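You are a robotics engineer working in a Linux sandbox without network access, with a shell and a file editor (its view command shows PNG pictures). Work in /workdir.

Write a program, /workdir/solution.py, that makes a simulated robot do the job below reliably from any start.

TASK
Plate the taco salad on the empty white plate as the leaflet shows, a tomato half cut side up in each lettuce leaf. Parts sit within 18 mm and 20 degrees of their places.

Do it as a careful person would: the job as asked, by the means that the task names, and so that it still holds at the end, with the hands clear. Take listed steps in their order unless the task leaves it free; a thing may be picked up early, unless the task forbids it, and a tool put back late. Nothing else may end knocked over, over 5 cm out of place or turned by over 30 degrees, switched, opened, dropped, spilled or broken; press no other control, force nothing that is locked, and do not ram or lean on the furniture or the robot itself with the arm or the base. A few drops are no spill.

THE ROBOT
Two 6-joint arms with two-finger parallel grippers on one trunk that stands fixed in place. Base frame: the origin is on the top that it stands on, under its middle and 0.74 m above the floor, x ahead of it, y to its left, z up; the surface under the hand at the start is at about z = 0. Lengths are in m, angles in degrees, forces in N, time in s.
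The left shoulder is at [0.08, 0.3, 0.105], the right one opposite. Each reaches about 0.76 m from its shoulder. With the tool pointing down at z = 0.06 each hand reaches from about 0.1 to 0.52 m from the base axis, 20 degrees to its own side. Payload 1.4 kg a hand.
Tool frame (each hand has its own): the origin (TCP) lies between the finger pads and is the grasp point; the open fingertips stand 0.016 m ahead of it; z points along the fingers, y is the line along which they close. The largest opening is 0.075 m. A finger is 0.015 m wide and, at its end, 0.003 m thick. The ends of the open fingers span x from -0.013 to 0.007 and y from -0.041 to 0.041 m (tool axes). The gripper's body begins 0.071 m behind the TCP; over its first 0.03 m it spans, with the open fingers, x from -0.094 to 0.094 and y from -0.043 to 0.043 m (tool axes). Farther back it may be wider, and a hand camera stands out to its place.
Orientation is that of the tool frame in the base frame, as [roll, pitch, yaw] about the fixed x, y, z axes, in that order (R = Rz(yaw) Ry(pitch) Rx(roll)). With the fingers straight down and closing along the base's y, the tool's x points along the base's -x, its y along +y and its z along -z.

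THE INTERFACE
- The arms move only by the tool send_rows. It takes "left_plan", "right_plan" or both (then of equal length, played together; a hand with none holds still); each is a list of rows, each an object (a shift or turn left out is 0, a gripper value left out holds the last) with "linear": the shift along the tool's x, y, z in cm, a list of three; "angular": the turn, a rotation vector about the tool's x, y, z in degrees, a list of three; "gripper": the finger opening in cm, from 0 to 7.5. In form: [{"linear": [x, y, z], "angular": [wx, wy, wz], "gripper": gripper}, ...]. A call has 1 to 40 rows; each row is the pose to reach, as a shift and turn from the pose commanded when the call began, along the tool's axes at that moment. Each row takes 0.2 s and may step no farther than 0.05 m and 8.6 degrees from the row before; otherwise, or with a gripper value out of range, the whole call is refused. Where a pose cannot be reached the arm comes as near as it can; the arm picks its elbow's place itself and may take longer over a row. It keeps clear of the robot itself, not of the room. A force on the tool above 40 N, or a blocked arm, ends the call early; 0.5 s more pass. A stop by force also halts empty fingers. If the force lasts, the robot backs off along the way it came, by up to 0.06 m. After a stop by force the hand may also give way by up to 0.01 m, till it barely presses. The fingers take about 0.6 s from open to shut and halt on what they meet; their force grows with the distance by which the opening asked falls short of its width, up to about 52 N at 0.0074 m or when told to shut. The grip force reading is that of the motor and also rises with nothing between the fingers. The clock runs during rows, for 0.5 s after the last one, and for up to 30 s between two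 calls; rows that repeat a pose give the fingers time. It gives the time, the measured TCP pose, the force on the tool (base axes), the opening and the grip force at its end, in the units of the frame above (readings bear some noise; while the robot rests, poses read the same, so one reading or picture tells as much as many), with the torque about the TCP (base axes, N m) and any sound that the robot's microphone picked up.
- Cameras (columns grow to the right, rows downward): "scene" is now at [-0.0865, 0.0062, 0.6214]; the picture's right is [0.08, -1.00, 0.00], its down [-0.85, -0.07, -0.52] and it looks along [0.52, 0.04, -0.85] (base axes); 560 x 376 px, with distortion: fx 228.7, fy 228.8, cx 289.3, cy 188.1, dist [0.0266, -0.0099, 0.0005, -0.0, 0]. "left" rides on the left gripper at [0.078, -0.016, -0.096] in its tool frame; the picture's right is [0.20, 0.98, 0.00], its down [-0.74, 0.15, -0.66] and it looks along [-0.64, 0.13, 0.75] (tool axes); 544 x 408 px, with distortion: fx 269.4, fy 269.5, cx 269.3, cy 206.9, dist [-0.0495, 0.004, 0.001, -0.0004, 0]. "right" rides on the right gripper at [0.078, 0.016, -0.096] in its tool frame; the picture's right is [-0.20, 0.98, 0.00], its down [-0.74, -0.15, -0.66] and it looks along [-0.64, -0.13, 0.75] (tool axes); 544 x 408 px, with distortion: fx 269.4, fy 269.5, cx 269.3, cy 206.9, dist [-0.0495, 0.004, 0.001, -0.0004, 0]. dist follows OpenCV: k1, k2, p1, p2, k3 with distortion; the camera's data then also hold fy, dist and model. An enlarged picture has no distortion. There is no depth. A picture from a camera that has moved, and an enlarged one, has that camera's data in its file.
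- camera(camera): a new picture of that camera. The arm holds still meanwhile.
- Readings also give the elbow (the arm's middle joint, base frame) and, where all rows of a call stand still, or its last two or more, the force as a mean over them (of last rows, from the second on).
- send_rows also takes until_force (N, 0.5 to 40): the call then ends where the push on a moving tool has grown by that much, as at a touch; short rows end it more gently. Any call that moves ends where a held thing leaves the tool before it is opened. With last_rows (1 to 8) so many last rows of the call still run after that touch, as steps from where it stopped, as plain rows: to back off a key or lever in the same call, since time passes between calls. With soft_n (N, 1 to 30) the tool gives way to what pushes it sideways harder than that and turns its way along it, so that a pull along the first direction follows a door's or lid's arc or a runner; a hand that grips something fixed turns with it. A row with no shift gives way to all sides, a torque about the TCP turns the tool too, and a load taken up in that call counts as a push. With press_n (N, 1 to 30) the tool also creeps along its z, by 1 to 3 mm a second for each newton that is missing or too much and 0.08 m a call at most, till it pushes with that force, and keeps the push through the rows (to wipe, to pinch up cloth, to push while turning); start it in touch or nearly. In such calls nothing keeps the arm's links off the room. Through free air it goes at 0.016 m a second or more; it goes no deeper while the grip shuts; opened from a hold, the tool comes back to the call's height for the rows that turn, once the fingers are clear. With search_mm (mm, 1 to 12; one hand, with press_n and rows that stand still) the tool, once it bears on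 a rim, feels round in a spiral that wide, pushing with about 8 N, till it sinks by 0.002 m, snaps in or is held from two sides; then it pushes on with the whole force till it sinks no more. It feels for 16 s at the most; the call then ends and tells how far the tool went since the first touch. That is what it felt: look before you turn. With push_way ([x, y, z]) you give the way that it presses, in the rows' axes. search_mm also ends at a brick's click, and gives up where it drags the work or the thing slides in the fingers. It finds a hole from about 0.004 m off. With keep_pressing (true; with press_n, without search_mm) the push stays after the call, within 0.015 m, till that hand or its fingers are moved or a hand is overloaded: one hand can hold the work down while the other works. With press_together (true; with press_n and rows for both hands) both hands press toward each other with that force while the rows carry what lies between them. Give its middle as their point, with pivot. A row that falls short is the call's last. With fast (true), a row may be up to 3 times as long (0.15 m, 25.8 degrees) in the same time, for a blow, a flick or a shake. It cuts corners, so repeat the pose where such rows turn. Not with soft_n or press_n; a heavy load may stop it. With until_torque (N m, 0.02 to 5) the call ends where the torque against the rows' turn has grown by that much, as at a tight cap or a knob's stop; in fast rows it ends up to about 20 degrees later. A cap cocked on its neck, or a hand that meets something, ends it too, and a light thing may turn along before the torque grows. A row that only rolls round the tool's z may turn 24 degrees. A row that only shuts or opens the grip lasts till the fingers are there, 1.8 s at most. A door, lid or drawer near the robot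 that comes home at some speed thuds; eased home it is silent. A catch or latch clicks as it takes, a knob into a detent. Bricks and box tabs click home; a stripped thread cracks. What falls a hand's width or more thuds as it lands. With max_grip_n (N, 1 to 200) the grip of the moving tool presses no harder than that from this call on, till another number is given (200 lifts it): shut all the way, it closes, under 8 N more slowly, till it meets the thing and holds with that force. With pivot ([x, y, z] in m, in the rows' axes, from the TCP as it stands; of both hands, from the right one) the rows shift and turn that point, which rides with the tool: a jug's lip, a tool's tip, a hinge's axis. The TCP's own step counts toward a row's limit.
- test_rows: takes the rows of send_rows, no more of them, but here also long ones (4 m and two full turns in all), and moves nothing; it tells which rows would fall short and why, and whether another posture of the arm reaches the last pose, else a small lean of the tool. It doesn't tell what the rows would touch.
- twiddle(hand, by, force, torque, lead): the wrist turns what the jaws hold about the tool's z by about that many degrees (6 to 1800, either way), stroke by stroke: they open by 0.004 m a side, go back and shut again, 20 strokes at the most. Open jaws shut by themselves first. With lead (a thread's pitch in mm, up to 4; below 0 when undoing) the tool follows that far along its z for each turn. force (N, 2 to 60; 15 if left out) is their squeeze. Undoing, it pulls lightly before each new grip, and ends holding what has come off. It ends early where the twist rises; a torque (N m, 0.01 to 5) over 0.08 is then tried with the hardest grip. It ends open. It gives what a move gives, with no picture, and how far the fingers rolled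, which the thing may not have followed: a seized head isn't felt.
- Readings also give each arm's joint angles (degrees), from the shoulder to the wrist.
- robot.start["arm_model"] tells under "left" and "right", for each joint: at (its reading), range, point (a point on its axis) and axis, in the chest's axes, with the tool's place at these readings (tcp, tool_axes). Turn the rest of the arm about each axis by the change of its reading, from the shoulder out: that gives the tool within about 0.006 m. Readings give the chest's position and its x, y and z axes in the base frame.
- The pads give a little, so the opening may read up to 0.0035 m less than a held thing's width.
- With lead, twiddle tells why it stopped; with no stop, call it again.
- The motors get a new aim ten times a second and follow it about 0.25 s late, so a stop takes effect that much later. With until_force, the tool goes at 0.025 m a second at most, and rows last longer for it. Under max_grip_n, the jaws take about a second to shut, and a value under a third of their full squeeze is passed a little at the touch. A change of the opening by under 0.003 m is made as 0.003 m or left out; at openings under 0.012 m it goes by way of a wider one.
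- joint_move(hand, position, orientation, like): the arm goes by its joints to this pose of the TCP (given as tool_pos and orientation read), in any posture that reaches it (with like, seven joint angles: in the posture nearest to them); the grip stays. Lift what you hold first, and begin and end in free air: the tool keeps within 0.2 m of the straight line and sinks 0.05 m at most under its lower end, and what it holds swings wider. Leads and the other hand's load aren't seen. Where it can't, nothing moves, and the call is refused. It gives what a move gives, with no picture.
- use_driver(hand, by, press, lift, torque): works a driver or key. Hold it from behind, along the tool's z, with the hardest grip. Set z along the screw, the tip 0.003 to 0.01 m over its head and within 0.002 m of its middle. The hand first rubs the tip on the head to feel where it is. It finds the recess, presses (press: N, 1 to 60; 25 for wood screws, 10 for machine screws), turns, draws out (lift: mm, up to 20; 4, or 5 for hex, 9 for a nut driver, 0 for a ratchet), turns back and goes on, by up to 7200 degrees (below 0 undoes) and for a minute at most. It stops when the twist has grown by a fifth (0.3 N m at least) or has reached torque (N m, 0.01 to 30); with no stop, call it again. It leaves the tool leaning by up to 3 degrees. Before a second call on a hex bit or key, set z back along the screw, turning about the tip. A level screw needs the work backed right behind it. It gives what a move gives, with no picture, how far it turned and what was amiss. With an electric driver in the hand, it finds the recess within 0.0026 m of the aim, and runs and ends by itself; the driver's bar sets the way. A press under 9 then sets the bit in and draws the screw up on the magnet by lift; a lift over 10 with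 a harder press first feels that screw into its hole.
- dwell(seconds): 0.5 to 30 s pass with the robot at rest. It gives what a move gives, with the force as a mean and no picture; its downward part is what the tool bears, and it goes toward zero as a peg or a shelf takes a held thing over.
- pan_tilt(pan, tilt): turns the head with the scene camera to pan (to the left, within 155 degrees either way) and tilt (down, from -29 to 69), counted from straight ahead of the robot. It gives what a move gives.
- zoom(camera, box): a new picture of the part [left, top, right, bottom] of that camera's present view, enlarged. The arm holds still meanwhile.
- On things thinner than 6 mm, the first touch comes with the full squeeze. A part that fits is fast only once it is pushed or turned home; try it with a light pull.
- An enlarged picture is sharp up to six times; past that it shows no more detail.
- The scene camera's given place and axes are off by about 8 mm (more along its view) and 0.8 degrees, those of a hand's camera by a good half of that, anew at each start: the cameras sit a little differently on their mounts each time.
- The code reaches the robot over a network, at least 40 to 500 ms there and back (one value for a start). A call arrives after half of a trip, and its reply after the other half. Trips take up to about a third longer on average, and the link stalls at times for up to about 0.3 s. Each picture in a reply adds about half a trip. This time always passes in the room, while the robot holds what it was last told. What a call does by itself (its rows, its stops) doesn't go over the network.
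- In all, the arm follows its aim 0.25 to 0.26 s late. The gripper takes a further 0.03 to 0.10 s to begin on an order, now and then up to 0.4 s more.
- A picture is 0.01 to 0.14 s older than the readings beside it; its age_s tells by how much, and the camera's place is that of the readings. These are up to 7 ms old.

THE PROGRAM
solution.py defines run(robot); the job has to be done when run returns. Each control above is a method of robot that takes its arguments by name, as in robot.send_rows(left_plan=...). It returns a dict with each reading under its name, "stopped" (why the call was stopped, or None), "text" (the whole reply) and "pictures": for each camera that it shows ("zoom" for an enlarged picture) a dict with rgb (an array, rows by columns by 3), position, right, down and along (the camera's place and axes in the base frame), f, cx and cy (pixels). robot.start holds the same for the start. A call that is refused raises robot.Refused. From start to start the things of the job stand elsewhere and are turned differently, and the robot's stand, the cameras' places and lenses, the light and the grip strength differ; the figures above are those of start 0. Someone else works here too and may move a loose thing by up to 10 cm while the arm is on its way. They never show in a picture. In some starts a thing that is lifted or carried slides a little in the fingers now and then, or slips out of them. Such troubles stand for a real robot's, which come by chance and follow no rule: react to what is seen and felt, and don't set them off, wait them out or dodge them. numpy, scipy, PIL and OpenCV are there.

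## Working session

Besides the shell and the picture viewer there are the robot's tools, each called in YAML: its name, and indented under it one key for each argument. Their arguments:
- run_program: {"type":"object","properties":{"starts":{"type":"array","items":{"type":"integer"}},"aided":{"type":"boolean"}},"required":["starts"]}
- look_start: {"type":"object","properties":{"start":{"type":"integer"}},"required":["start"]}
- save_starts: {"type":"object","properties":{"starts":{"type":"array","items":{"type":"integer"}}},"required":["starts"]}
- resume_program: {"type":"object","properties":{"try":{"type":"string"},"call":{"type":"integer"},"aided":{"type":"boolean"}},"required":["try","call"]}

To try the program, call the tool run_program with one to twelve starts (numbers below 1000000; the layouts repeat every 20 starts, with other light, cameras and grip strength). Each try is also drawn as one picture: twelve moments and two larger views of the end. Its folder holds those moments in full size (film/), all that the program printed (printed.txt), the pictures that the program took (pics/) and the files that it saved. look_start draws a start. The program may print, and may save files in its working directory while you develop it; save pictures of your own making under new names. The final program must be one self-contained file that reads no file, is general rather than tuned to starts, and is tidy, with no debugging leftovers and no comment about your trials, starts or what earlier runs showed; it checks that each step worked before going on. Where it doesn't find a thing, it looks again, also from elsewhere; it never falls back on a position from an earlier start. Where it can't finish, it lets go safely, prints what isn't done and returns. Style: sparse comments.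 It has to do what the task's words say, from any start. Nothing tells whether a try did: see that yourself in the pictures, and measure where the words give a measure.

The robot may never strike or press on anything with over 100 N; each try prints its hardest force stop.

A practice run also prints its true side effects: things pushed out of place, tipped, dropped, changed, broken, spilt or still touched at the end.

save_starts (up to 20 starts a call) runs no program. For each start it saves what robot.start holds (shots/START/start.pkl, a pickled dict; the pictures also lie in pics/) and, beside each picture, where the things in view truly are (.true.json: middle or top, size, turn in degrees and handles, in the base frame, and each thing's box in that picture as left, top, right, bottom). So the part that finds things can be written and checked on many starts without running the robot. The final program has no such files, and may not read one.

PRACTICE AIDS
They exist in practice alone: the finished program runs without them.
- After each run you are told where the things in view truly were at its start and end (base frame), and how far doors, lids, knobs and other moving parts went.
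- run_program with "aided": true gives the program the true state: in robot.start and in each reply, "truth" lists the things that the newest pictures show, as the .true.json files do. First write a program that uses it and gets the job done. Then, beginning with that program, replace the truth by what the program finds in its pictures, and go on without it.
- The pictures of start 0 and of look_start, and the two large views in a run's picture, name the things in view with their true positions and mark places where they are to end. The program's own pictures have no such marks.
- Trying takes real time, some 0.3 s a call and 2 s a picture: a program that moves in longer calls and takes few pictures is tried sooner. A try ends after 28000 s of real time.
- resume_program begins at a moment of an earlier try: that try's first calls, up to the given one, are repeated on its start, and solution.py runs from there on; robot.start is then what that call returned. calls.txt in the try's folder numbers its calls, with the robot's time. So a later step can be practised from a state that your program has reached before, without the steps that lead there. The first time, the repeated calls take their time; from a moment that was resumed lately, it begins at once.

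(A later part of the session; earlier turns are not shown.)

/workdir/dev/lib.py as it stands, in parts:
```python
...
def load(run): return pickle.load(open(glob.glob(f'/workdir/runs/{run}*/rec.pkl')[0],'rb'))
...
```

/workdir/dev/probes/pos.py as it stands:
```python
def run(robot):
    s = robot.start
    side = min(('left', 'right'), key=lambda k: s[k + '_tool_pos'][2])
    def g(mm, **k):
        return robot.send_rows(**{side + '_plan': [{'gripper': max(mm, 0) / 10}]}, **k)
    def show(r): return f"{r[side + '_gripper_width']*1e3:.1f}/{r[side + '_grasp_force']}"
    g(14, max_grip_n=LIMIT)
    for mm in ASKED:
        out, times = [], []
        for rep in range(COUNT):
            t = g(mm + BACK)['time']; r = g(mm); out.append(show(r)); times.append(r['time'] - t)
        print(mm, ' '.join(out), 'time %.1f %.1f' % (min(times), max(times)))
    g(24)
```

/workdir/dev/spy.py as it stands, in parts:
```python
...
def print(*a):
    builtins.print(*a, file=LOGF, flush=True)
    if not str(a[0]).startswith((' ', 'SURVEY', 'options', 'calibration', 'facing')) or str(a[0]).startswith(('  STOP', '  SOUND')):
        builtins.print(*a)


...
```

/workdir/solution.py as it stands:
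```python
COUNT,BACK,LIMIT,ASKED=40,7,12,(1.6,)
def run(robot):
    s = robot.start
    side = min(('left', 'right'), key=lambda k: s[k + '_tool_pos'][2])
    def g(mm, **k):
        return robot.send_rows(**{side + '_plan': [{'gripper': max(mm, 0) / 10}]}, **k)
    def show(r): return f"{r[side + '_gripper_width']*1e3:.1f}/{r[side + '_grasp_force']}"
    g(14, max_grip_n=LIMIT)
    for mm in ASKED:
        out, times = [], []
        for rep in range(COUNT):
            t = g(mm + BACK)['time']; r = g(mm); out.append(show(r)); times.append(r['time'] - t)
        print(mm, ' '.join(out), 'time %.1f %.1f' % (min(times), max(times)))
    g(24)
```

resume_program:
  try: "012_start14"
  call: 57
  aided: true

```text
start 14: the program ran to its end; ended at 212 s after 82 calls; force stops 0; side effects: taco shell broken; picture: runs/034_start14/film.png
truly, at the start (base frame, m): serving plate middle [0.39, 0.113, 0.012], turned -138.0 degrees; filled tortilla bowl middle [0.66, 0.354, 0.034], turned -158.0 degrees; salsa pot middle [0.406, 0.377, 0.015], turned 48.0 degrees; sour cream pot middle [0.537, 0.289, 0.022], turned -126.0 degrees; lettuce leaf middle [0.169, 0.037, 0.018], turned 164.0 degrees; vine tomato half middle [0.044, -0.144, 0.01], turned -50.0 degrees; lettuce leaf middle [0.194, -0.087, 0.018], turned 135.0 degrees; vine tomato half middle [0.201, -0.277, 0.01], turned -179.0 degrees; lettuce leaf middle [0.296, -0.136, 0.018], turned -23.0 degrees; vine tomato half middle [0.17, -0.134, 0.015], turned -135.0 degrees; lime wedge middle [0.11, -0.117, 0.019], turned -135.0 degrees; lime wedge middle [0.072, -0.078, 0.019], turned -129.0 degrees; prep board middle [0.606, 0.291, 0.004], turned -142.0 degrees; prep board middle [0.18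, -0.103, 0.004], turned -135.0 degrees; plating leaflet middle [0.584, -0.093, 0.133], turned -135.0 degrees; checked tea towel middle [0.78, 0.472, 0.024], its own corners [[0.769, 0.411, 0.001], [0.706, 0.57, 0.001], [0.679, 0.478, 0.001], [0.956, 0.386, 0.001]], 17% lying open
truly, at the end (base frame, m): serving plate middle [0.358, 0.167, 0.012], turned -138.0 degrees; filled tortilla bowl middle [0.664, 0.353, 0.037], turned -157.0 degrees; salsa pot middle [0.406, 0.377, 0.015], turned 48.0 degrees; sour cream pot middle [0.538, 0.289, 0.022], turned -126.0 degrees; lettuce leaf middle [0.169, 0.037, 0.018], turned 164.0 degrees; vine tomato half middle [0.044, -0.144, 0.01], turned -50.0 degrees; lettuce leaf middle [0.194, -0.087, 0.018], turned 135.0 degrees; vine tomato half middle [0.201, -0.277, 0.01], turned -179.0 degrees; lettuce leaf middle [0.296, -0.136, 0.018], turned -23.0 degrees; vine tomato half middle [0.17, -0.134, 0.015], turned -135.0 degrees; lime wedge middle [0.11, -0.117, 0.019], turned -135.0 degrees; lime wedge middle [0.072, -0.078, 0.019], turned -129.0 degrees; prep board middle [0.606, 0.291, 0.004], turned -142.0 degrees; checked tea towel middle [0.78, 0.472, 0.024], its own corners [[0.769, 0.411, 0.001], [0.706, 0.57, 0.001], [0.679, 0.478, 0.001], [0.956, 0.386, 0.001]], 17% lying open; prep board middle [0.18, -0.103, 0.004], turned -135.0 degrees; plating leaflet middle [0.584, -0.093, 0.133], turned -135.0 degrees
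1.8 4.3/21.1 3.5/15.4 3.5/12.3 3.2/11.6 3.2/10.9 3.5/11.6 3.5/10.1 3.5/9.6 3.5/10.6 3.5/10.4 3.5/10.6 3.5/9.1 3.5/9.2 3.5/8.6 3.2/12.5 3.2/12.2 3.2/11.9 3.5/11.5 3.5/10.8 3.5/10.5 3.5/10.7 3.5/11.2 3.5/10.8 3.5/10.1 3.5/10.6 3.5/10.6 3.5/9.9 3.5/9.4 3.5/9.4 3.5/9.7 3.5/9.6 3.5/9.5 3.5/9.3 3.5/9.0 3.5/9.2 3.5/9.3 3.5/9.0 3.2/12.8 3.2/13.3 3.2/12.4 time 1.0 2.2
```

```bash
(echo "COUNT,BACK,LIMIT,ASKED=40,7,12,(1.6,)"; cat /workdir/dev/probes/pos.py) > /workdir/solution.py
```

```text
(no output)
```

resume_program:
  try: "012_start14"
  call: 57
  aided: true

```text
start 14: the program ran to its end; ended at 213 s after 82 calls; force stops 0; side effects: taco shell broken; picture: runs/035_start14/film.png
truly, at the start (base frame, m): serving plate middle [0.39, 0.113, 0.012], turned -138.0 degrees; filled tortilla bowl middle [0.66, 0.354, 0.034], turned -158.0 degrees; salsa pot middle [0.406, 0.377, 0.015], turned 48.0 degrees; sour cream pot middle [0.537, 0.289, 0.022], turned -126.0 degrees; lettuce leaf middle [0.169, 0.037, 0.018], turned 164.0 degrees; vine tomato half middle [0.044, -0.144, 0.01], turned -50.0 degrees; lettuce leaf middle [0.194, -0.087, 0.018], turned 135.0 degrees; vine tomato half middle [0.201, -0.277, 0.01], turned -179.0 degrees; lettuce leaf middle [0.296, -0.136, 0.018], turned -23.0 degrees; vine tomato half middle [0.17, -0.134, 0.015], turned -135.0 degrees; lime wedge middle [0.11, -0.117, 0.019], turned -135.0 degrees; lime wedge middle [0.072, -0.078, 0.019], turned -129.0 degrees; prep board middle [0.606, 0.291, 0.004], turned -142.0 degrees; prep board middle [0.18, -0.103, 0.004], turned -135.0 degrees; plating leaflet middle [0.584, -0.093, 0.133], turned -135.0 degrees; checked tea towel middle [0.78, 0.472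, 0.024], its own corners [[0.769, 0.411, 0.001], [0.706, 0.57, 0.001], [0.679, 0.478, 0.001], [0.956, 0.386, 0.001]], 17% lying open
truly, at the end (base frame, m): serving plate middle [0.358, 0.167, 0.012], turned -138.0 degrees; filled tortilla bowl middle [0.667, 0.353, 0.036], turned -158.0 degrees; salsa pot middle [0.406, 0.377, 0.015], turned 48.0 degrees; sour cream pot middle [0.538, 0.289, 0.022], turned -126.0 degrees; lettuce leaf middle [0.169, 0.037, 0.018], turned 164.0 degrees; vine tomato half middle [0.044, -0.144, 0.01], turned -50.0 degrees; lettuce leaf middle [0.194, -0.087, 0.018], turned 135.0 degrees; vine tomato half middle [0.201, -0.277, 0.01], turned -179.0 degrees; lettuce leaf middle [0.296, -0.136, 0.018], turned -23.0 degrees; vine tomato half middle [0.17, -0.134, 0.015], turned -135.0 degrees; lime wedge middle [0.11, -0.117, 0.019], turned -135.0 degrees; lime wedge middle [0.072, -0.078, 0.019], turned -129.0 degrees; prep board middle [0.606, 0.291, 0.004], turned -142.0 degrees; checked tea towel middle [0.78, 0.472, 0.024], its own corners [[0.769, 0.411, 0.001], [0.706, 0.57, 0.001], [0.679, 0.478, 0.001], [0.956, 0.386, 0.001]], 17% lying open; prep board middle [0.18, -0.103, 0.004], turned -135.0 degrees; plating leaflet middle [0.584, -0.093, 0.133], turned -135.0 degrees
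1.6 3.8/11.5 3.8/11.8 4.1/8.5 3.2/11.1 3.5/10.6 3.8/7.8 3.5/11.9 3.5/10.6 3.8/8.6 3.2/12.8 3.5/12.4 3.5/9.4 3.5/9.3 3.8/9.2 3.2/12.6 3.5/12.9 3.5/11.2 3.5/10.3 3.5/8.1 3.2/12.1 3.2/12.5 3.2/11.8 3.2/11.7 3.2/12.1 3.2/11.8 3.5/11.3 3.2/11.8 3.5/11.9 3.5/11.9 3.5/10.8 3.5/10.4 3.5/10.6 3.5/9.7 3.5/9.4 3.5/8.5 3.5/8.3 3.5/8.0 3.5/8.3 3.5/7.7 3.5/8.4 time 1.1 2.0
```

```bash
cat > /workdir/solution.py <<'E'
def run(robot):
    import time
    s = robot.start
    side = 'left'
    def show(r): return f"{r['time']:.1f}:{r[side + '_gripper_width']*1e3:.1f}/{r[side + '_grasp_force']}" if 'time' in r else str(list(r))
    r = robot.camera(camera='left'); print(list(r)); print([t for t in r['truth'] if 'bowl' in t['name']])
    r = robot.send_rows(left_plan=[{'gripper': 0}], max_grip_n=200)
    print(r['text'])
    r = robot.camera(camera='left');  print([t for t in r['truth'] if 'bowl' in t['name']])
    for n in (1, 2, 3, 4, 5, 6, 7, 8):
        robot.send_rows(left_plan=[{'gripper': 2.7}])
        t = robot.dwell(seconds=0.5)['time']
        r = robot.send_rows(left_plan=[{'gripper': 0, 'linear': [0, 0, 0.002 * (k % 2 * 2 - 1)]} for k in range(n)], max_grip_n=6)
        print(n, t, show(r), [show(robot.dwell(seconds=0.5)) for _ in range(3)])
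E
```

```text
(no output)
```

resume_program:
  try: "012_start14"
  call: 57
  aided: true

```text
start 14: the program ran to its end; ended at 192 s after 51 calls; force stops 0; side effects: taco shell broken; taco shell is still touched; picture: runs/036_start14/film.png
truly, at the start (base frame, m): serving plate middle [0.39, 0.113, 0.012], turned -138.0 degrees; filled tortilla bowl middle [0.66, 0.354, 0.034], turned -158.0 degrees; salsa pot middle [0.406, 0.377, 0.015], turned 48.0 degrees; sour cream pot middle [0.537, 0.289, 0.022], turned -126.0 degrees; lettuce leaf middle [0.169, 0.037, 0.018], turned 164.0 degrees; vine tomato half middle [0.044, -0.144, 0.01], turned -50.0 degrees; lettuce leaf middle [0.194, -0.087, 0.018], turned 135.0 degrees; vine tomato half middle [0.201, -0.277, 0.01], turned -179.0 degrees; lettuce leaf middle [0.296, -0.136, 0.018], turned -23.0 degrees; vine tomato half middle [0.17, -0.134, 0.015], turned -135.0 degrees; lime wedge middle [0.11, -0.117, 0.019], turned -135.0 degrees; lime wedge middle [0.072, -0.078, 0.019], turned -129.0 degrees; prep board middle [0.606, 0.291, 0.004], turned -142.0 degrees; prep board middle [0.18, -0.103, 0.004], turned -135.0 degrees; plating leaflet middle [0.584, -0.093, 0.133], turned -135.0 degrees; checked tea towel middle [0.78, 0.472, 0.024], its own corners [[0.769, 0.411, 0.001], [0.706, 0.57, 0.001], [0.679, 0.478, 0.001], [0.956, 0.386, 0.001]], 17% lying open
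truly, at the end (base frame, m): serving plate middle [0.358, 0.167, 0.012], turned -138.0 degrees; filled tortilla bowl middle [0.663, 0.352, 0.037], turned -157.0 degrees; salsa pot middle [0.406, 0.377, 0.015], turned 48.0 degrees; sour cream pot middle [0.538, 0.289, 0.022], turned -126.0 degrees; lettuce leaf middle [0.169, 0.037, 0.018], turned 164.0 degrees; vine tomato half middle [0.044, -0.144, 0.01], turned -50.0 degrees; lettuce leaf middle [0.194, -0.087, 0.018], turned 135.0 degrees; vine tomato half middle [0.201, -0.277, 0.01], turned -179.0 degrees; lettuce leaf middle [0.296, -0.136, 0.018], turned -23.0 degrees; vine tomato half middle [0.17, -0.134, 0.015], turned -135.0 degrees; lime wedge middle [0.11, -0.117, 0.019], turned -135.0 degrees; lime wedge middle [0.072, -0.078, 0.019], turned -129.0 degrees; prep board middle [0.606, 0.291, 0.004], turned -142.0 degrees; checked tea towel middle [0.78, 0.472, 0.024], its own corners [[0.769, 0.411, 0.001], [0.706, 0.57, 0.001], [0.679, 0.478, 0.001], [0.956, 0.386, 0.001]], 17% lying open; prep board middle [0.18, -0.103, 0.004], turned -135.0 degrees; plating leaflet middle [0.584, -0.093, 0.133], turned -135.0 degrees
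['stopped', 'text', 'taken', 'truth', 'pictures']
[{'name': 'filled tortilla bowl', 'centre': [0.66, 0.354, 0.034], 'size': [0.118, 0.118, 0.054], 'yaw': -158.0, 'tilt': 0, 'foot_top_z': [0.007, 0.061]}]
time: 109.7
left_tool_pos: [0.6114, 0.3553, 0.0599]
left_orientation: [158.9, 1.5, 87.3]
left_contact_force: [-2.0, 0.5, -0.2]
left_mean force: [0.18, -0.06, 0.29]
left_torque: [0.08, 0.01, 0.03]
left_gripper_width: 0.0035
left_grasp_force: 55.1
left_joint angles: [-2.1, 46.5, 0.0, 57.6, 55.0, 86.8, -93.9]
left_elbow: [0.2709, 0.308, 0.287]
right_tool_pos: [0.2769, -0.3852, 0.1508]
right_orientation: [-179.7, 1.5, 150.1]
right_contact_force: [-0.5, -0.1, -0.3]
right_mean force: [-0.25, 0.22, 0.14]
right_torque: [0.02, 0.04, -0.05]
right_gripper_width: 0.0751
right_grasp_force: 0.2
right_joint angles: [-22.5, -0.2, 0.0, 98.7, 80.0, 90.5, 7.4]
right_elbow: [0.0781, -0.307, 0.3689]
left joints allow a turn about the tool's z of: [20.0, -50.0]
chest position: [-0.0001, 0.0002, 0.1049]
chest axes: [[1.0, 0.0, 0.0], [0.0, 1.0, 0.0], [0.0, 0.0, 1.0]]
head pan, tilt: [8.0, 53.9]
stops so far: 3
[{'name': 'filled tortilla bowl', 'centre': [0.661, 0.356, 0.037], 'size': [0.118, 0.118, 0.054], 'yaw': -157.0, 'tilt': 4, 'foot_top_z': [0.004, 0.07]}]
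1 112.9 116.0:3.5/8.7 ['117.3:3.5/8.8', '118.8:3.5/9.1', '120.1:3.5/9.0']
2 122.8 126.1:3.5/8.3 ['127.5:3.8/8.8', '128.8:3.8/9.0', '130.2:3.8/9.5']
3 133.2 136.7:3.5/9.2 ['138.0:3.5/8.8', '139.4:3.5/8.8', '140.8:3.5/8.9']
4 143.4 146.3:3.2/25.8 ['147.6:3.2/25.9', '148.9:3.2/25.7', '150.3:3.2/25.2']
5 152.9 156.1:3.8/8.2 ['157.5:3.8/8.7', '158.9:3.8/8.3', '160.2:3.8/8.4']
6 163.0 166.4:3.5/8.6 ['167.8:3.5/9.0', '169.2:3.5/8.7', '170.6:3.5/8.7']
7 173.3 176.9:3.5/8.4 ['178.3:3.5/8.4', '179.7:3.5/8.6', '181.0:3.5/8.6']
8 183.7 187.5:3.5/8.7 ['188.9:3.5/9.2', '190.2:3.5/9.0', '191.7:3.5/8.4']
```

```bash
cd /workdir; python - <<'E'
import re
for run in ('034','035','031'):
    import glob
    L=open(glob.glob(f'/workdir/runs/{run}*/calls.txt')[0]).read().split('\n')[:-1]
    t=[float(l.split()[1]) for l in L]; print(run,len(L),L[0],L[-1]); d=[round(b-a,1) for a,b in zip(t,t[1:])][-81:]
    print(d[1::2] if run!='031' else d[-29:][::2]); print(d[0::2] if run!='031' else d[-29:][1::2])
E
cat > /workdir/solution.py <<'E'
def run(robot):
    pass
E
```

```text
034 139 1 3.7 s send_rows 139 212.1 s send_rows
[2.2, 1.2, 2.1, 2.2, 1.3, 1.1, 1.2, 1.3, 1.2, 1.2, 1.2, 1.4, 1.2, 1.2, 1.6, 1.3, 1.4, 1.3, 1.2, 1.3, 1.1, 1.2, 1.2, 1.1, 1.0, 1.2, 1.2, 1.1, 1.2, 1.2, 1.2, 1.1, 1.2, 1.2, 1.3, 1.2, 1.2, 1.8, 1.5, 1.4]
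[1.1, 1.3, 1.6, 1.2, 1.3, 1.1, 1.3, 1.1, 1.1, 1.1, 1.4, 1.2, 1.3, 1.1, 1.3, 1.3, 1.3, 1.0, 1.3, 1.1, 1.2, 1.3, 1.1, 1.1, 1.3, 1.3, 1.1, 1.1, 1.3, 1.2, 1.1, 1.3, 1.1, 1.2, 1.3, 1.3, 1.3, 1.4, 1.3, 1.2, 1.2]
035 139 1 3.7 s send_rows 139 212.8 s send_rows
[1.8, 1.5, 1.3, 1.8, 1.1, 1.3, 2.0, 1.1, 1.3, 1.8, 1.3, 1.3, 1.2, 1.1, 1.7, 1.3, 1.2, 1.1, 1.3, 1.6, 1.1, 1.4, 1.3, 1.1, 1.3, 1.1, 1.1, 1.1, 1.2, 1.3, 1.3, 1.3, 1.3, 1.2, 1.1, 1.3, 1.3, 1.1, 1.3, 1.3]
[1.1, 1.5, 1.5, 1.3, 1.3, 1.3, 1.1, 1.2, 1.1, 1.2, 1.3, 1.3, 1.3, 1.3, 1.0, 1.4, 1.3, 1.3, 1.1, 1.2, 1.2, 1.2, 1.2, 1.0, 1.1, 1.1, 1.1, 1.4, 1.3, 1.3, 1.3, 1.1, 1.3, 1.1, 1.3, 1.2, 1.2, 1.2, 1.2, 1.4, 1.4]
031 86 1 3.7 s send_rows 86 166.0 s send_rows
[1.3, 1.3, 1.2, 1.3, 1.3, 1.3, 1.2, 1.4, 1.3, 1.2, 1.3, 1.3, 1.3, 1.2, 1.3]
[2.6, 2.7, 2.9, 2.8, 2.7, 2.9, 3.0, 2.5, 2.6, 2.9, 2.7, 2.8, 2.8, 3.0]
```

resume_program:
  try: "031_start14"
  call: 66
  aided: true

```text
start 14: the program ran to its end; ended at 125 s after 0 calls; force stops 0; side effects: taco shell broken; picture: runs/037_start14/film.png
truly, at the start (base frame, m): serving plate middle [0.39, 0.113, 0.012], turned -138.0 degrees; filled tortilla bowl middle [0.66, 0.354, 0.034], turned -158.0 degrees; salsa pot middle [0.406, 0.377, 0.015], turned 48.0 degrees; sour cream pot middle [0.537, 0.289, 0.022], turned -126.0 degrees; lettuce leaf middle [0.169, 0.037, 0.018], turned 164.0 degrees; vine tomato half middle [0.044, -0.144, 0.01], turned -50.0 degrees; lettuce leaf middle [0.194, -0.087, 0.018], turned 135.0 degrees; vine tomato half middle [0.201, -0.277, 0.01], turned -179.0 degrees; lettuce leaf middle [0.296, -0.136, 0.018], turned -23.0 degrees; vine tomato half middle [0.17, -0.134, 0.015], turned -135.0 degrees; lime wedge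 middle [0.11, -0.117, 0.019], turned -135.0 degrees; lime wedge middle [0.072, -0.078, 0.019], turned -129.0 degrees; prep board middle [0.606, 0.291, 0.004], turned -142.0 degrees; prep board middle [0.18, -0.103, 0.004], turned -135.0 degrees; plating leaflet middle [0.584, -0.093, 0.133], turned -135.0 degrees; checked tea towel middle [0.78, 0.472, 0.024], its own corners [[0.769, 0.411, 0.001], [0.706, 0.57, 0.001], [0.679, 0.478, 0.001], [0.956, 0.386, 0.001]], 17% lying open
truly, at the end (base frame, m): serving plate middle [0.358, 0.167, 0.012], turned -138.0 degrees; filled tortilla bowl middle [0.664, 0.356, 0.035], turned -157.0 degrees; salsa pot middle [0.406, 0.377, 0.015], turned 48.0 degrees; sour cream pot middle [0.537, 0.289, 0.022], turned -126.0 degrees; lettuce leaf middle [0.169, 0.037, 0.018], turned 164.0 degrees; vine tomato half middle [0.044, -0.144, 0.01], turned -50.0 degrees; lettuce leaf middle [0.194, -0.087, 0.018], turned 135.0 degrees; vine tomato half middle [0.201, -0.277, 0.01], turned -179.0 degrees; lettuce leaf middle [0.296, -0.136, 0.018], turned -23.0 degrees; vine tomato half middle [0.17, -0.134, 0.015], turned -135.0 degrees; lime wedge middle [0.11, -0.117, 0.019], turned -135.0 degrees; lime wedge middle [0.072, -0.078, 0.019], turned -129.0 degrees; prep board middle [0.606, 0.291, 0.004], turned -142.0 degrees; checked tea towel middle [0.78, 0.472, 0.024], its own corners [[0.769, 0.411, 0.001], [0.706, 0.57, 0.001], [0.679, 0.478, 0.001], [0.956, 0.386, 0.001]], 17% lying open; prep board middle [0.18, -0.103, 0.004], turned -135.0 degrees; plating leaflet middle [0.584, -0.093, 0.133], turned -135.0 degrees
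```

resume_program:
  try: "035_start14"
  call: 77
  aided: true

```text
start 14: the program ran to its end; ended at 135 s after 0 calls; force stops 0; side effects: taco shell broken; picture: runs/038_start14/film.png
truly, at the start (base frame, m): serving plate middle [0.39, 0.113, 0.012], turned -138.0 degrees; filled tortilla bowl middle [0.66, 0.354, 0.034], turned -158.0 degrees; salsa pot middle [0.406, 0.377, 0.015], turned 48.0 degrees; sour cream pot middle [0.537, 0.289, 0.022], turned -126.0 degrees; lettuce leaf middle [0.169, 0.037, 0.018], turned 164.0 degrees; vine tomato half middle [0.044, -0.144, 0.01], turned -50.0 degrees; lettuce leaf middle [0.194, -0.087, 0.018], turned 135.0 degrees; vine tomato half middle [0.201, -0.277, 0.01], turned -179.0 degrees; lettuce leaf middle [0.296, -0.136, 0.018], turned -23.0 degrees; vine tomato half middle [0.17, -0.134, 0.015], turned -135.0 degrees; lime wedge middle [0.11, -0.117, 0.019], turned -135.0 degrees; lime wedge middle [0.072, -0.078, 0.019], turned -129.0 degrees; prep board middle [0.606, 0.291, 0.004], turned -142.0 degrees; prep board middle [0.18, -0.103, 0.004], turned -135.0 degrees; plating leaflet middle [0.584, -0.093, 0.133], turned -135.0 degrees; checked tea towel middle [0.78, 0.472, 0.024], its own corners [[0.769, 0.411, 0.001], [0.706, 0.57, 0.001], [0.679, 0.478, 0.001], [0.956, 0.386, 0.001]], 17% lying open
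truly, at the end (base frame, m): serving plate middle [0.358, 0.167, 0.012], turned -138.0 degrees; filled tortilla bowl middle [0.662, 0.355, 0.036], turned -156.0 degrees; salsa pot middle [0.406, 0.377, 0.015], turned 48.0 degrees; sour cream pot middle [0.537, 0.289, 0.022], turned -126.0 degrees; lettuce leaf middle [0.169, 0.037, 0.018], turned 164.0 degrees; vine tomato half middle [0.044, -0.144, 0.01], turned -50.0 degrees; lettuce leaf middle [0.194, -0.087, 0.018], turned 135.0 degrees; vine tomato half middle [0.201, -0.277, 0.01], turned -179.0 degrees; lettuce leaf middle [0.296, -0.136, 0.018], turned -23.0 degrees; vine tomato half middle [0.17, -0.134, 0.015], turned -135.0 degrees; lime wedge middle [0.11, -0.117, 0.019], turned -135.0 degrees; lime wedge middle [0.072, -0.078, 0.019], turned -129.0 degrees; prep board middle [0.606, 0.291, 0.004], turned -142.0 degrees; checked tea towel middle [0.78, 0.472, 0.024], its own corners [[0.769, 0.411, 0.001], [0.706, 0.57, 0.001], [0.679, 0.478, 0.001], [0.956, 0.386, 0.001]], 17% lying open; prep board middle [0.18, -0.103, 0.004], turned -135.0 degrees; plating leaflet middle [0.584, -0.093, 0.133], turned -135.0 degrees
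```

```bash
cd /workdir/dev; python - <<'E'
import pickle,glob
for f in sorted(glob.glob('/workdir/runs/01[012]*/calls.pkl')):
  calls=pickle.load(open(f,'rb'))[1]
  out=[]
  for n,(name,k,r) in enumerate(calls):
    if 'max_grip_n' in k:
      s=list(k)[0][:-5]; p=calls[n-1][2]
      out.append(f"{k['max_grip_n']}:{p[s+'_gripper_width']*1e3:.0f}>{r[s+'_gripper_width']*1e3:.1f}/{r[s+'_grasp_force']}t{r['time']-p['time']:.1f}")
  print(f[14:26],' '.join(out))
E
```

```text
010_start0/c 12:27>4.4/14.4t2.4 4:68>43.7/3.3t2.7 4:54>40.1/4.8t2.2 4:60>42.8/4.5t2.3 4:68>43.7/3.6t2.8 4:52>27.3/7.0t2.6 4:42>27.7/6.6t2.0 4:53>27.3/12.0t2.7 4:54>27.5/6.6t3.0 8:66>44.1/11.0t2.6 8:67>44.1/8.1t2.7 8:66>42.6/8.9t2.8 8:62>44.5/8.6t2.3 4:48>0.0/10.4t4.1 8:66>44.1/10.9t3.2 8:65>42.8/10.4t3.3 4:65>40.9/6.2t2.7 4:42>28.1/5.7t2.0 4:38>27.5/11.2t1.5 4:60>41.4/2.9t2.3 4:63>40.5/5.5t3.2 4:57>41.8/3.8t2.1
011_start0/c 12:28>4.6/14.4t2.3 4:68>43.9/3.7t2.8 4:59>44.3/2.5t2.2 4:69>41.8/8.1t2.8 4:54>28.6/15.3t2.7 4:53>28.1/2.4t2.8 4:54>6.3/10.4t4.0 4:53>13.7/2.5t3.6 4:44>12.4/6.0t3.4 8:67>44.1/8.4t2.8 8:66>44.9/4.9t2.6 4:63>40.1/2.6t2.8
011_start1/c 
012_start1/c 12:27>5.6/11.3t2.8 4:68>43.6/3.6t2.4 4:69>42.8/3.3t2.4 4:69>42.2/3.4t2.6 4:69>44.2/3.1t2.4 4:54>28.0/5.8t2.6 4:54>27.8/6.1t3.0 4:54>28.2/6.2t2.4 8:66>44.2/6.4t2.9 8:66>45.0/6.6t2.2 4:63>39.6/11.9t2.2 4:65>40.8/4.4t2.4 4:63>40.2/7.2t2.4
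012_start14/ 12:27>4.1/19.3t2.5 12:27>4.6/11.4t3.1 4:69>41.8/8.3t2.7 4:68>43.5/3.4t2.7 4:62>41.2/21.2t2.8 4:52>29.0/2.6t2.7 4:53>28.7/3.7t2.6 4:65>40.6/5.3t2.6
012_start7/c 12:27>4.2/18.3t2.4 4:68>41.7/8.2t2.9 4:68>43.5/3.3t2.8 4:69>42.6/3.1t3.0 4:69>42.0/9.4t2.9 4:68>41.1/3.6t3.0 4:53>28.5/4.1t2.8 4:54>27.9/6.6t3.0 4:53>28.5/4.6t2.8 4:52>27.6/7.9t3.0 4:54>28.2/5.9t2.8 4:54>27.9/7.7t2.9 4:54>27.9/5.5t2.9 8:66>43.2/6.5t2.7 8:63>42.9/9.5t2.6 4:63>41.7/3.5t2.7 4:63>40.5/5.7t2.9 4:57>41.4/2.9t2.3
```

```bash
cd /workdir && cat build.sh && wc -l src/*.py dev/*.py && cat src/a_base.py src/b_arm.py
```

```text
#!/bin/sh
cd /workdir
if [ "$1" = final ]; then cat src/*.py | grep -v '#D$' > solution.py; else cat src/*.py dev/spy.py > solution.py; fi
python -m py_compile solution.py
   208 src/a_base.py
   188 src/b_arm.py
   238 src/c_vision.py
   155 src/d_calib.py
   210 src/e_table.py
   169 src/f_plan.py
   334 src/g_main.py
    66 dev/camfit.py
    24 dev/crops.py
    62 dev/data_main.py
     7 dev/ed.py
    29 dev/jfit.py
    42 dev/kin.py
    31 dev/lib.py
    14 dev/probe_main.py
    27 dev/rect.py
    20 dev/rep.py
    96 dev/spy.py
    17 dev/t_cal.py
    38 dev/t_det.py
    21 dev/t_det2.py
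    28 dev/t_fit.py
    28 dev/t_plan.py
    11 dev/t_refit.py
    53 dev/t_shape.py
    26 dev/t_views.py
    23 dev/tips.py
    46 dev/truecam.py
     9 dev/v.py
  2220 total
"""Plates the taco salad as the leaflet shows."""
import cv2
import numpy as np
from scipy.ndimage import map_coordinates
from scipy.optimize import least_squares
from scipy.spatial.transform import Rotation

DEG = np.pi / 180
UP = np.array([0.0, 0.0, 1.0])
DOWN = np.diag([-1.0, 1.0, -1.0])


# ---------------------------------------------------------------- geometry

def rot(vector):
    vector = np.asarray(vector, float)
    if vector.ndim == 1:
        return cv2.Rodrigues(vector)[0]
    return Rotation.from_rotvec(vector).as_matrix()


def rotvec(matrix):
    return Rotation.from_matrix(matrix).as_rotvec()


def rot_z(angle):
    return rot(np.multiply.outer(angle, UP))


def pose(R=None, p=(0.0, 0.0, 0.0)):
    R, p = np.eye(3) if R is None else R, np.asarray(p, float)
    T = np.zeros(np.broadcast_shapes(R.shape[:-2], p.shape[:-1]) + (4, 4))
    T[..., :3, :3], T[..., :3, 3], T[..., 3, 3] = R, p, 1.0
    return T


def inv(T):
    return np.linalg.inv(T)


def apply(T, points):
    moved = points @ T[..., :3, :3].swapaxes(-1, -2)
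    return moved + (T[:3, 3] if T.ndim == 2 else T[..., None, :3, 3])


def shifted(T, by):
    return pose(p=by) @ T


def nudged(T, x):
    """T shifted by x[:3] and turned about its own origin by x[3:6], both in base axes."""
    return pose(rot(x[..., 3:6]) @ T[:3, :3], T[:3, 3] + x[..., :3])


def wrap(angle, period=2 * np.pi):
    return (angle + period / 2) % period - period / 2


def heading(angle):
    return np.stack([np.cos(angle), np.sin(angle), np.zeros_like(angle)], -1)


def swing(axis):
    """The shortest turn that takes the vertical to this axis."""
    across = np.cross(UP, axis)
    size = np.linalg.norm(across, axis=-1, keepdims=True)
    return across / np.maximum(size, 1e-9) * np.arctan2(size, axis[..., 2:])


def tilt_of(T):
    return np.arccos(np.clip(T[..., 2, 2], -1, 1))


def yaw_of(T):
    R = rot(-swing(T[:3, 2])) @ T[:3, :3]
    return np.arctan2(R[1, 0], R[0, 0])


def levelled(T):
    return pose(rot_z(yaw_of(T)), T[:3, 3])


def turn_from(T, poses):
    return 0.0 if T is None else np.linalg.norm(rotvec(poses[..., :3, :3] @ T[:3, :3].T), axis=-1)


def gap(a, b):
    """The distance between two poses, seen from above."""
    return np.linalg.norm(a[:2, 3] - b[:2, 3])


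def ring(a, z, b=None, count=48):
    t = np.linspace(0, 2 * np.pi, count, endpoint=False)
    return np.stack([a * np.cos(t), (a if b is None else b) * np.sin(t), np.full(count, z)], 1)


class View:
    """A picture with its camera's lens and pose."""

    def __init__(self, picture, white=None):
        self.rgb, self.white = picture['rgb'], white
        self.size = np.array(self.rgb.shape[1::-1])
        self.focal = np.array([picture['f'], picture.get('fy', picture['f'])])
        self.centre = np.array([picture['cx'], picture['cy']])
        self.dist = np.array(picture.get('dist', np.zeros(5)), float)
        axes = np.array([picture['right'], picture['down'], picture['along']]).T
        self.given = self.T = pose(rot(rotvec(axes)), picture['position'])
        self.blocked = np.zeros(self.rgb.shape[:2], bool)

    def flat(self, points, T=None):
        """Base-frame points on the camera's image plane at unit depth."""
        T = self.T if T is None else T
        local = (points - T[:3, 3]) @ T[:3, :3]
        return local[..., :2] / np.maximum(local[..., 2:], 0.01)

    def project(self, points, T=None):
        xy = self.flat(points, T)
        x, y = xy[..., 0], xy[..., 1]
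        r2 = np.minimum(x * x + y * y, 2.5)
        k1, k2, p1, p2, k3 = self.dist
        radial = 1 + r2 * (k1 + r2 * (k2 + r2 * k3))
        bent = np.stack([x * radial + 2 * p1 * x * y + p2 * (r2 + 2 * x * x),
                         y * radial + 2 * p2 * x * y + p1 * (r2 + 2 * y * y)], -1)
        return bent * self.focal + self.centre

    def unbend(self, pixels):
        xy = (np.asarray(pixels, float).reshape(-1, 1, 2) - self.centre) / self.focal
        return cv2.undistortPoints(xy, np.eye(3), self.dist)[:, 0]

    def rays(self, pixels):
        xy = self.unbend(pixels)
        return np.c_[xy, np.ones(len(xy))] @ self.T[:3, :3].T

    def on_level(self, pixels, z):
        rays = self.rays(pixels)
        return self.T[:3, 3] + rays * (z - self.T[2, 3]) / np.minimum(rays[:, 2:], -0.02)

    def box(self, points):
        pixels = self.project(points)
        low = np.clip(pixels.min(0), 0, self.size - 40)
        return [int(edge) for edge in (*low, *np.clip(pixels.max(0), low + 40, self.size))]

    def cover(self, points):
        """The pixels that the convex hull of these points covers."""
        mask = np.zeros(self.rgb.shape[:2], np.uint8)
        pixels = np.clip(self.project(points), -8000, 8000).round().astype(np.int32)
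        return cv2.fillConvexPoly(mask, cv2.convexHull(pixels), 1).astype(bool)


# -------------------------------------------------------------- kinematics

class Chain:
    """Forward and closed-form inverse kinematics of one arm."""

    USED = [0, 1, 3, 4, 5, 6]
    SQUARE = np.array([0, 0, 90, 90, 90, 0]) * DEG

    def __init__(self, start, side):
        model = start['arm_model'][side]
        chest = pose(np.array(start['chest axes']).T, start['chest position'])
        self.at = np.radians(model['at'])[self.USED]
        self.limits = np.radians(model['range'])[self.USED]
        self.points = apply(chest, np.array(model['point'])[self.USED])
        axes = np.array(model['axis'])[self.USED] @ chest[:3, :3].T
        self.axes = axes / np.linalg.norm(axes, axis=1, keepdims=True)
        self.tool = chest @ pose(rot(rotvec(np.array(model['tool_axes']).T)), model['tcp'])

        links = self.links(self.SQUARE)
        points = np.array([apply(T, p) for T, p in zip(links, self.points)])
        axes = np.array([T[:3, :3] @ a for T, a in zip(links, self.axes)])
        self.signs = np.sign(axes.sum(1))
        self.base = points[0] * [1, 1, 0]
        wrist = np.array([points[5, 0], points[5, 1], points[4, 2]])
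        self.wrist = apply(inv(links[-1] @ self.tool), wrist)
        plane = [complex(p[0] - self.base[0], p[2]) for p in (*points[1:4], wrist)]
        self.shoulder, (self.upper, self.fore, self.last) = plane[0], np.diff(plane)

    def links(self, q):
        T, result = np.eye(4), []
        for R, p in zip(rot(self.axes * (q - self.at)[:, None]), self.points):
            T = T @ pose(R, p - R @ p)
            result.append(T)
        return result

    def forward(self, q):
        return self.links(q)[-1] @ self.tool

    def azimuth(self, T):
        w = T[..., :3, :3] @ self.wrist + T[..., :3, 3] - self.base
        return np.arctan2(w[..., 1], w[..., 0])

    def inverse(self, T):
        w = T[..., :3, :3] @ self.wrist + T[..., :3, 3] - self.base
        azimuth = np.arctan2(w[..., 1], w[..., 0])
        R = rot_z(-azimuth) @ T[..., :3, :3] @ DOWN
        pitch = np.arctan2(R[..., 0, 2], R[..., 2, 2])
        sway = -np.arcsin(np.clip(R[..., 1, 2], -1, 1))
        roll = np.arctan2(R[..., 1, 0], R[..., 1, 1])
        span = np.hypot(w[..., 0], w[..., 1]) + 1j * w[..., 2] - self.last * np.exp(-1j * pitch) - self.shoulder
        a, b = abs(self.upper), abs(self.fore)
        bend = np.arccos(np.clip((abs(span) ** 2 - a * a - b * b) / (2 * a * b), -1, 1))
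        lift = np.angle(self.upper * (a + b * np.exp(-1j * bend)) / span)
        elbow = bend - np.angle(self.upper / self.fore)
        turns = np.stack([azimuth, lift, elbow, pitch - lift - elbow, sway, roll], -1)
        return self.SQUARE + self.signs * turns

    def margin(self, q):
        return np.minimum(q - self.limits[:, 0], self.limits[:, 1] - q).min(-1)


# -------------------------------------------------------------------- arms

class Trouble(Exception):
    pass


def finger_points(opening, side):
    sections = [(0.016, -0.008, 0.006, 0.003), (0.006, -0.014, 0.007, 0.0042), (-0.004, -0.02, 0.007, 0.0054),
                (-0.016, -0.027, 0.008, 0.007), (-0.026, -0.033, 0.009, 0.0105), (-0.036, -0.039, 0.01, 0.014),
                (-0.047, -0.045, 0.011, 0.018), (-0.06, -0.052, 0.014, 0.023)]
    return np.array([[x, side * (opening / 2 + out), z] for z, back, front, thick in sections
                     for x, out in ((back, 0), (back, thick), ((back + front) / 2, thick), (front, thick), (front, 0))])


RAIL = np.array([[x, y, -0.071] for x in np.linspace(-0.09, 0.016, 5) for y in (-0.06, 0, 0.06)])
BODY = np.vstack([RAIL] + [[[x, y, z] for y in (-0.032, 0, 0.032)]
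                           for x, z in ((0.066, -0.08), (0.1, -0.1), (-0.125, -0.15), (-0.16, -0.15))])


def rows_for(poses, shift, turn):
    """How many rows of this length each step between these poses takes."""
    steps = inv(poses[:-1]) @ poses[1:]
    return np.maximum(np.linalg.norm(steps[:, :3, 3], axis=1) / shift, turn_from(np.eye(4), steps) / turn)


class Head:
    """The scene camera."""

    def __init__(self, robot):
        self.robot, self.seat, self.white, self.view = robot, np.eye(4), None, None

    def look(self):
        self.view = View(self.robot.camera(camera='scene')['pictures']['scene'], self.white)
        self.view.T = self.view.given @ self.seat
        return self.view

    def zoom(self, points):
        view = View(self.robot.zoom(camera='scene', box=self.view.box(points))['pictures']['zoom'], self.white)
        view.T = self.view.given @ self.seat @ inv(self.view.given) @ view.given
        return view


class Arm:
    """One arm. Poses given to it and read from it are true ones, by its calibration."""

    def __init__(self, robot, side):
        self.robot, self.side = robot, side
        self.chain = Chain(robot.start, side)
        self.offsets = np.zeros(6)
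        self.take(robot.start)
        self.aim = self.read
        self.lens = View(robot.start['pictures'][side])
        self.mount = self.lens.T = inv(self.read) @ self.lens.given
        self.seat, self.white = np.eye(4), None
        self.reserve = 4 * DEG
        self.parked = False

    def take(self, reply):
        R = Rotation.from_euler('xyz', reply[self.side + '_orientation'], degrees=True).as_matrix()
        self.read = pose(R, reply[self.side + '_tool_pos'])
        self.width = reply[self.side + '_gripper_width']
        self.reply = reply

    def true_pose(self, read, offsets):
        q = self.chain.inverse(read)
        return self.chain.forward(q + offsets) @ inv(self.chain.forward(q)) @ read

    @property
    def tool(self):
        return self.true_pose(self.read, self.offsets)

    def look(self, points=None):
        """A view from the hand, enlarged on these points if any are given."""
        if points is None:
            picture = self.robot.camera(camera=self.side)['pictures'][self.side]
        else:
            box = self.lens.box(apply(inv(self.tool @ self.seat), points))
            picture = self.robot.zoom(camera=self.side, box=box)['pictures']['zoom']
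        view = View(picture, self.white)
        view.T = self.tool @ self.seat @ inv(self.read) @ view.given
        if self.white is not None:
            own = view.cover(apply(self.tool, RAIL))
            for side in (-1, 1):
                own |= view.cover(apply(self.tool, finger_points(self.width, side)))
            dark = (blurred(view.rgb, 0.8) / self.white).max(2) < 0.3
            view.blocked = grown(grown(own, view.focal[0] / 40) & dark, view.focal[0] / 130)
        return view

    def slack(self, T):
        """How far the wrist and the elbow, and how far all joints, stay from their limits."""
        q = self.chain.inverse(T)
        stretch = np.minimum(self.chain.limits[3, 1] - np.maximum(q[..., 3], q[..., 3] - self.offsets[3] - DEG),
                             (q[..., 2] - self.chain.limits[2, 0]) / 3) - self.reserve
        rest = np.minimum(self.chain.margin(q), self.chain.margin(q - self.offsets)) - 3 * DEG
        return stretch, np.minimum(stretch, rest)

    def leaned(self, T):
        """The poses T, leaned outward just as far as the wrist needs to reach them."""
        result = T.reshape(-1, 4, 4).copy()
        for _ in range(90):
            short = self.slack(result)[0] < 0
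            if not short.any():
                break
            axis = heading(self.chain.azimuth(result[short]) - np.pi / 2)
            result[short, :3, :3] = rot(axis * DEG / 2) @ result[short, :3, :3]
        return result.reshape(T.shape)

    def between(self, A, B):
        """Close-set poses from A to B, along a line that keeps off the arm's foot."""
        t = np.linspace(0, 1, 60)
        ends = []
        for T in (A, B):
            x, y, z = T[:3, 3] - self.chain.base
            local = pose(rot_z(-np.arctan2(y, x)) @ T[:3, :3] @ DOWN)
            ends.append(np.r_[np.arctan2(y, x), np.hypot(x, y), z, yaw_of(local), swing(local[:3, 2])])
        (a0, r0, z0), (a1, r1, z1) = ends[0][:3], ends[1][:3]
        mix = ends[0] + np.outer(t, ends[1] - ends[0])
        sweep = np.clip(abs(a1 - a0), 1e-4, 3.0)
        radius = r0 * r1 * np.sin(sweep) / (r0 * np.sin(t * sweep) + r1 * np.sin((1 - t) * sweep))
        radius = np.maximum(radius, min(r0, r1, 0.26))
        R = rot_z(mix[:, 0]) @ rot(mix[:, 4:]) @ rot_z(mix[:, 3]) @ DOWN
        return pose(R, self.chain.base + heading(mix[:, 0]) * radius[:, None] + np.outer(mix[:, 2], UP))

    def send(self, poses, grip=None, **options):
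        """Plays these poses, given as the motors read them. Tells whether all were played."""
        for first in range(0, len(poses), 40):
            steps = inv(self.aim) @ np.array(poses[first:first + 40])
            rows = [{'linear': (T[:3, 3] * 100).tolist(), 'angular': np.degrees(rotvec(T[:3, :3])).tolist()}
                    for T in steps]
            if grip is not None:
                for row in rows:
                    row['gripper'] = float(np.clip(grip * 100, 0, 7.5))
            reply = self.robot.send_rows(**{self.side + '_plan': rows}, **options)
            self.take(reply)
            if reply['stopped'] or 'out of reach' in reply['text']:
                self.aim = self.read
                return False
            self.aim = self.aim @ steps[-1]
        return True

    def move(self, *goals, speed=0.2, grip=None):
        """Goes through these poses with a soft start and stop. Tells whether it got there."""
        here = self.true_pose(self.aim, self.offsets)
        path = np.concatenate([self.between(A, B) for A, B in zip((here, *goals), goals)])
        path = self.leaned(path)
        q = self.chain.inverse(path) - self.offsets
        along = np.r_[0, np.cumsum(rows_for(path, 0.2 * speed, 7.5 * DEG) + 1e-9)]
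        self.parked = False
        for count in range(int(along[-1]) + 3, 2 * int(along[-1]) + 20):
            pace = np.minimum(1, 0.4 * np.minimum(np.arange(count) + 1, count - np.arange(count)))
            marks = np.cumsum(pace) / pace.sum() * along[-1]
            joints = np.stack([np.interp(marks, along, joint) for joint in q.T], 1)
            poses = np.array([self.aim] + [self.chain.forward(row) for row in joints])
            if rows_for(poses, 0.049, 8.4 * DEG).max() < 1:
                break
        return self.send(poses[1:], grip)

    def approach(self, goal, back):
        """Comes slowly onto the goal, taking out the error that shows at a stop shortly before it."""
        near = shifted(goal, back)
        if not self.move(near, speed=0.1):
            return False
        miss = self.tool[:3, 3] - near[:3, 3]
        log('  miss', miss * 1e3, np.degrees(rotvec(self.tool[:3, :3] @ near[:3, :3].T)), level=2)  #D
        if turn_from(near, self.tool) > 8 * DEG:
            self.reserve += 2 * DEG
            return False
        if np.linalg.norm(miss) > 0.018 or not self.move(shifted(goal, -miss), speed=0.04):
            return False
        rest = self.tool[:3, 3] - goal[:3, 3]
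        log('  at', rest * 1e3, self.reply[self.side + '_contact_force'], self.reply['stopped'], level=2)  #D
        if np.abs(rest).max() > 0.0025:
            self.move(shifted(goal, -miss - np.clip(rest, -0.004, 0.004)), speed=0.04)
            log('  miss', miss * 1e3, rest * 1e3, 'then', (self.tool[:3, 3] - goal[:3, 3]) * 1e3)  #D
        return True

    def grip(self, opening, force=None):
        self.send([self.aim], opening, **({'max_grip_n': force} if force else {}))

    def park(self):
        out = np.sign(self.chain.base[1]) * np.pi / 2
        spot = self.chain.base + 0.28 * heading(out) + 0.16 * UP
        if not self.parked:
            here = self.tool
            self.parked = self.move(shifted(here, UP * max(0, 0.12 - here[2, 3])), pose(rot_z(out) @ DOWN, spot),
                                    speed=0.22)
```

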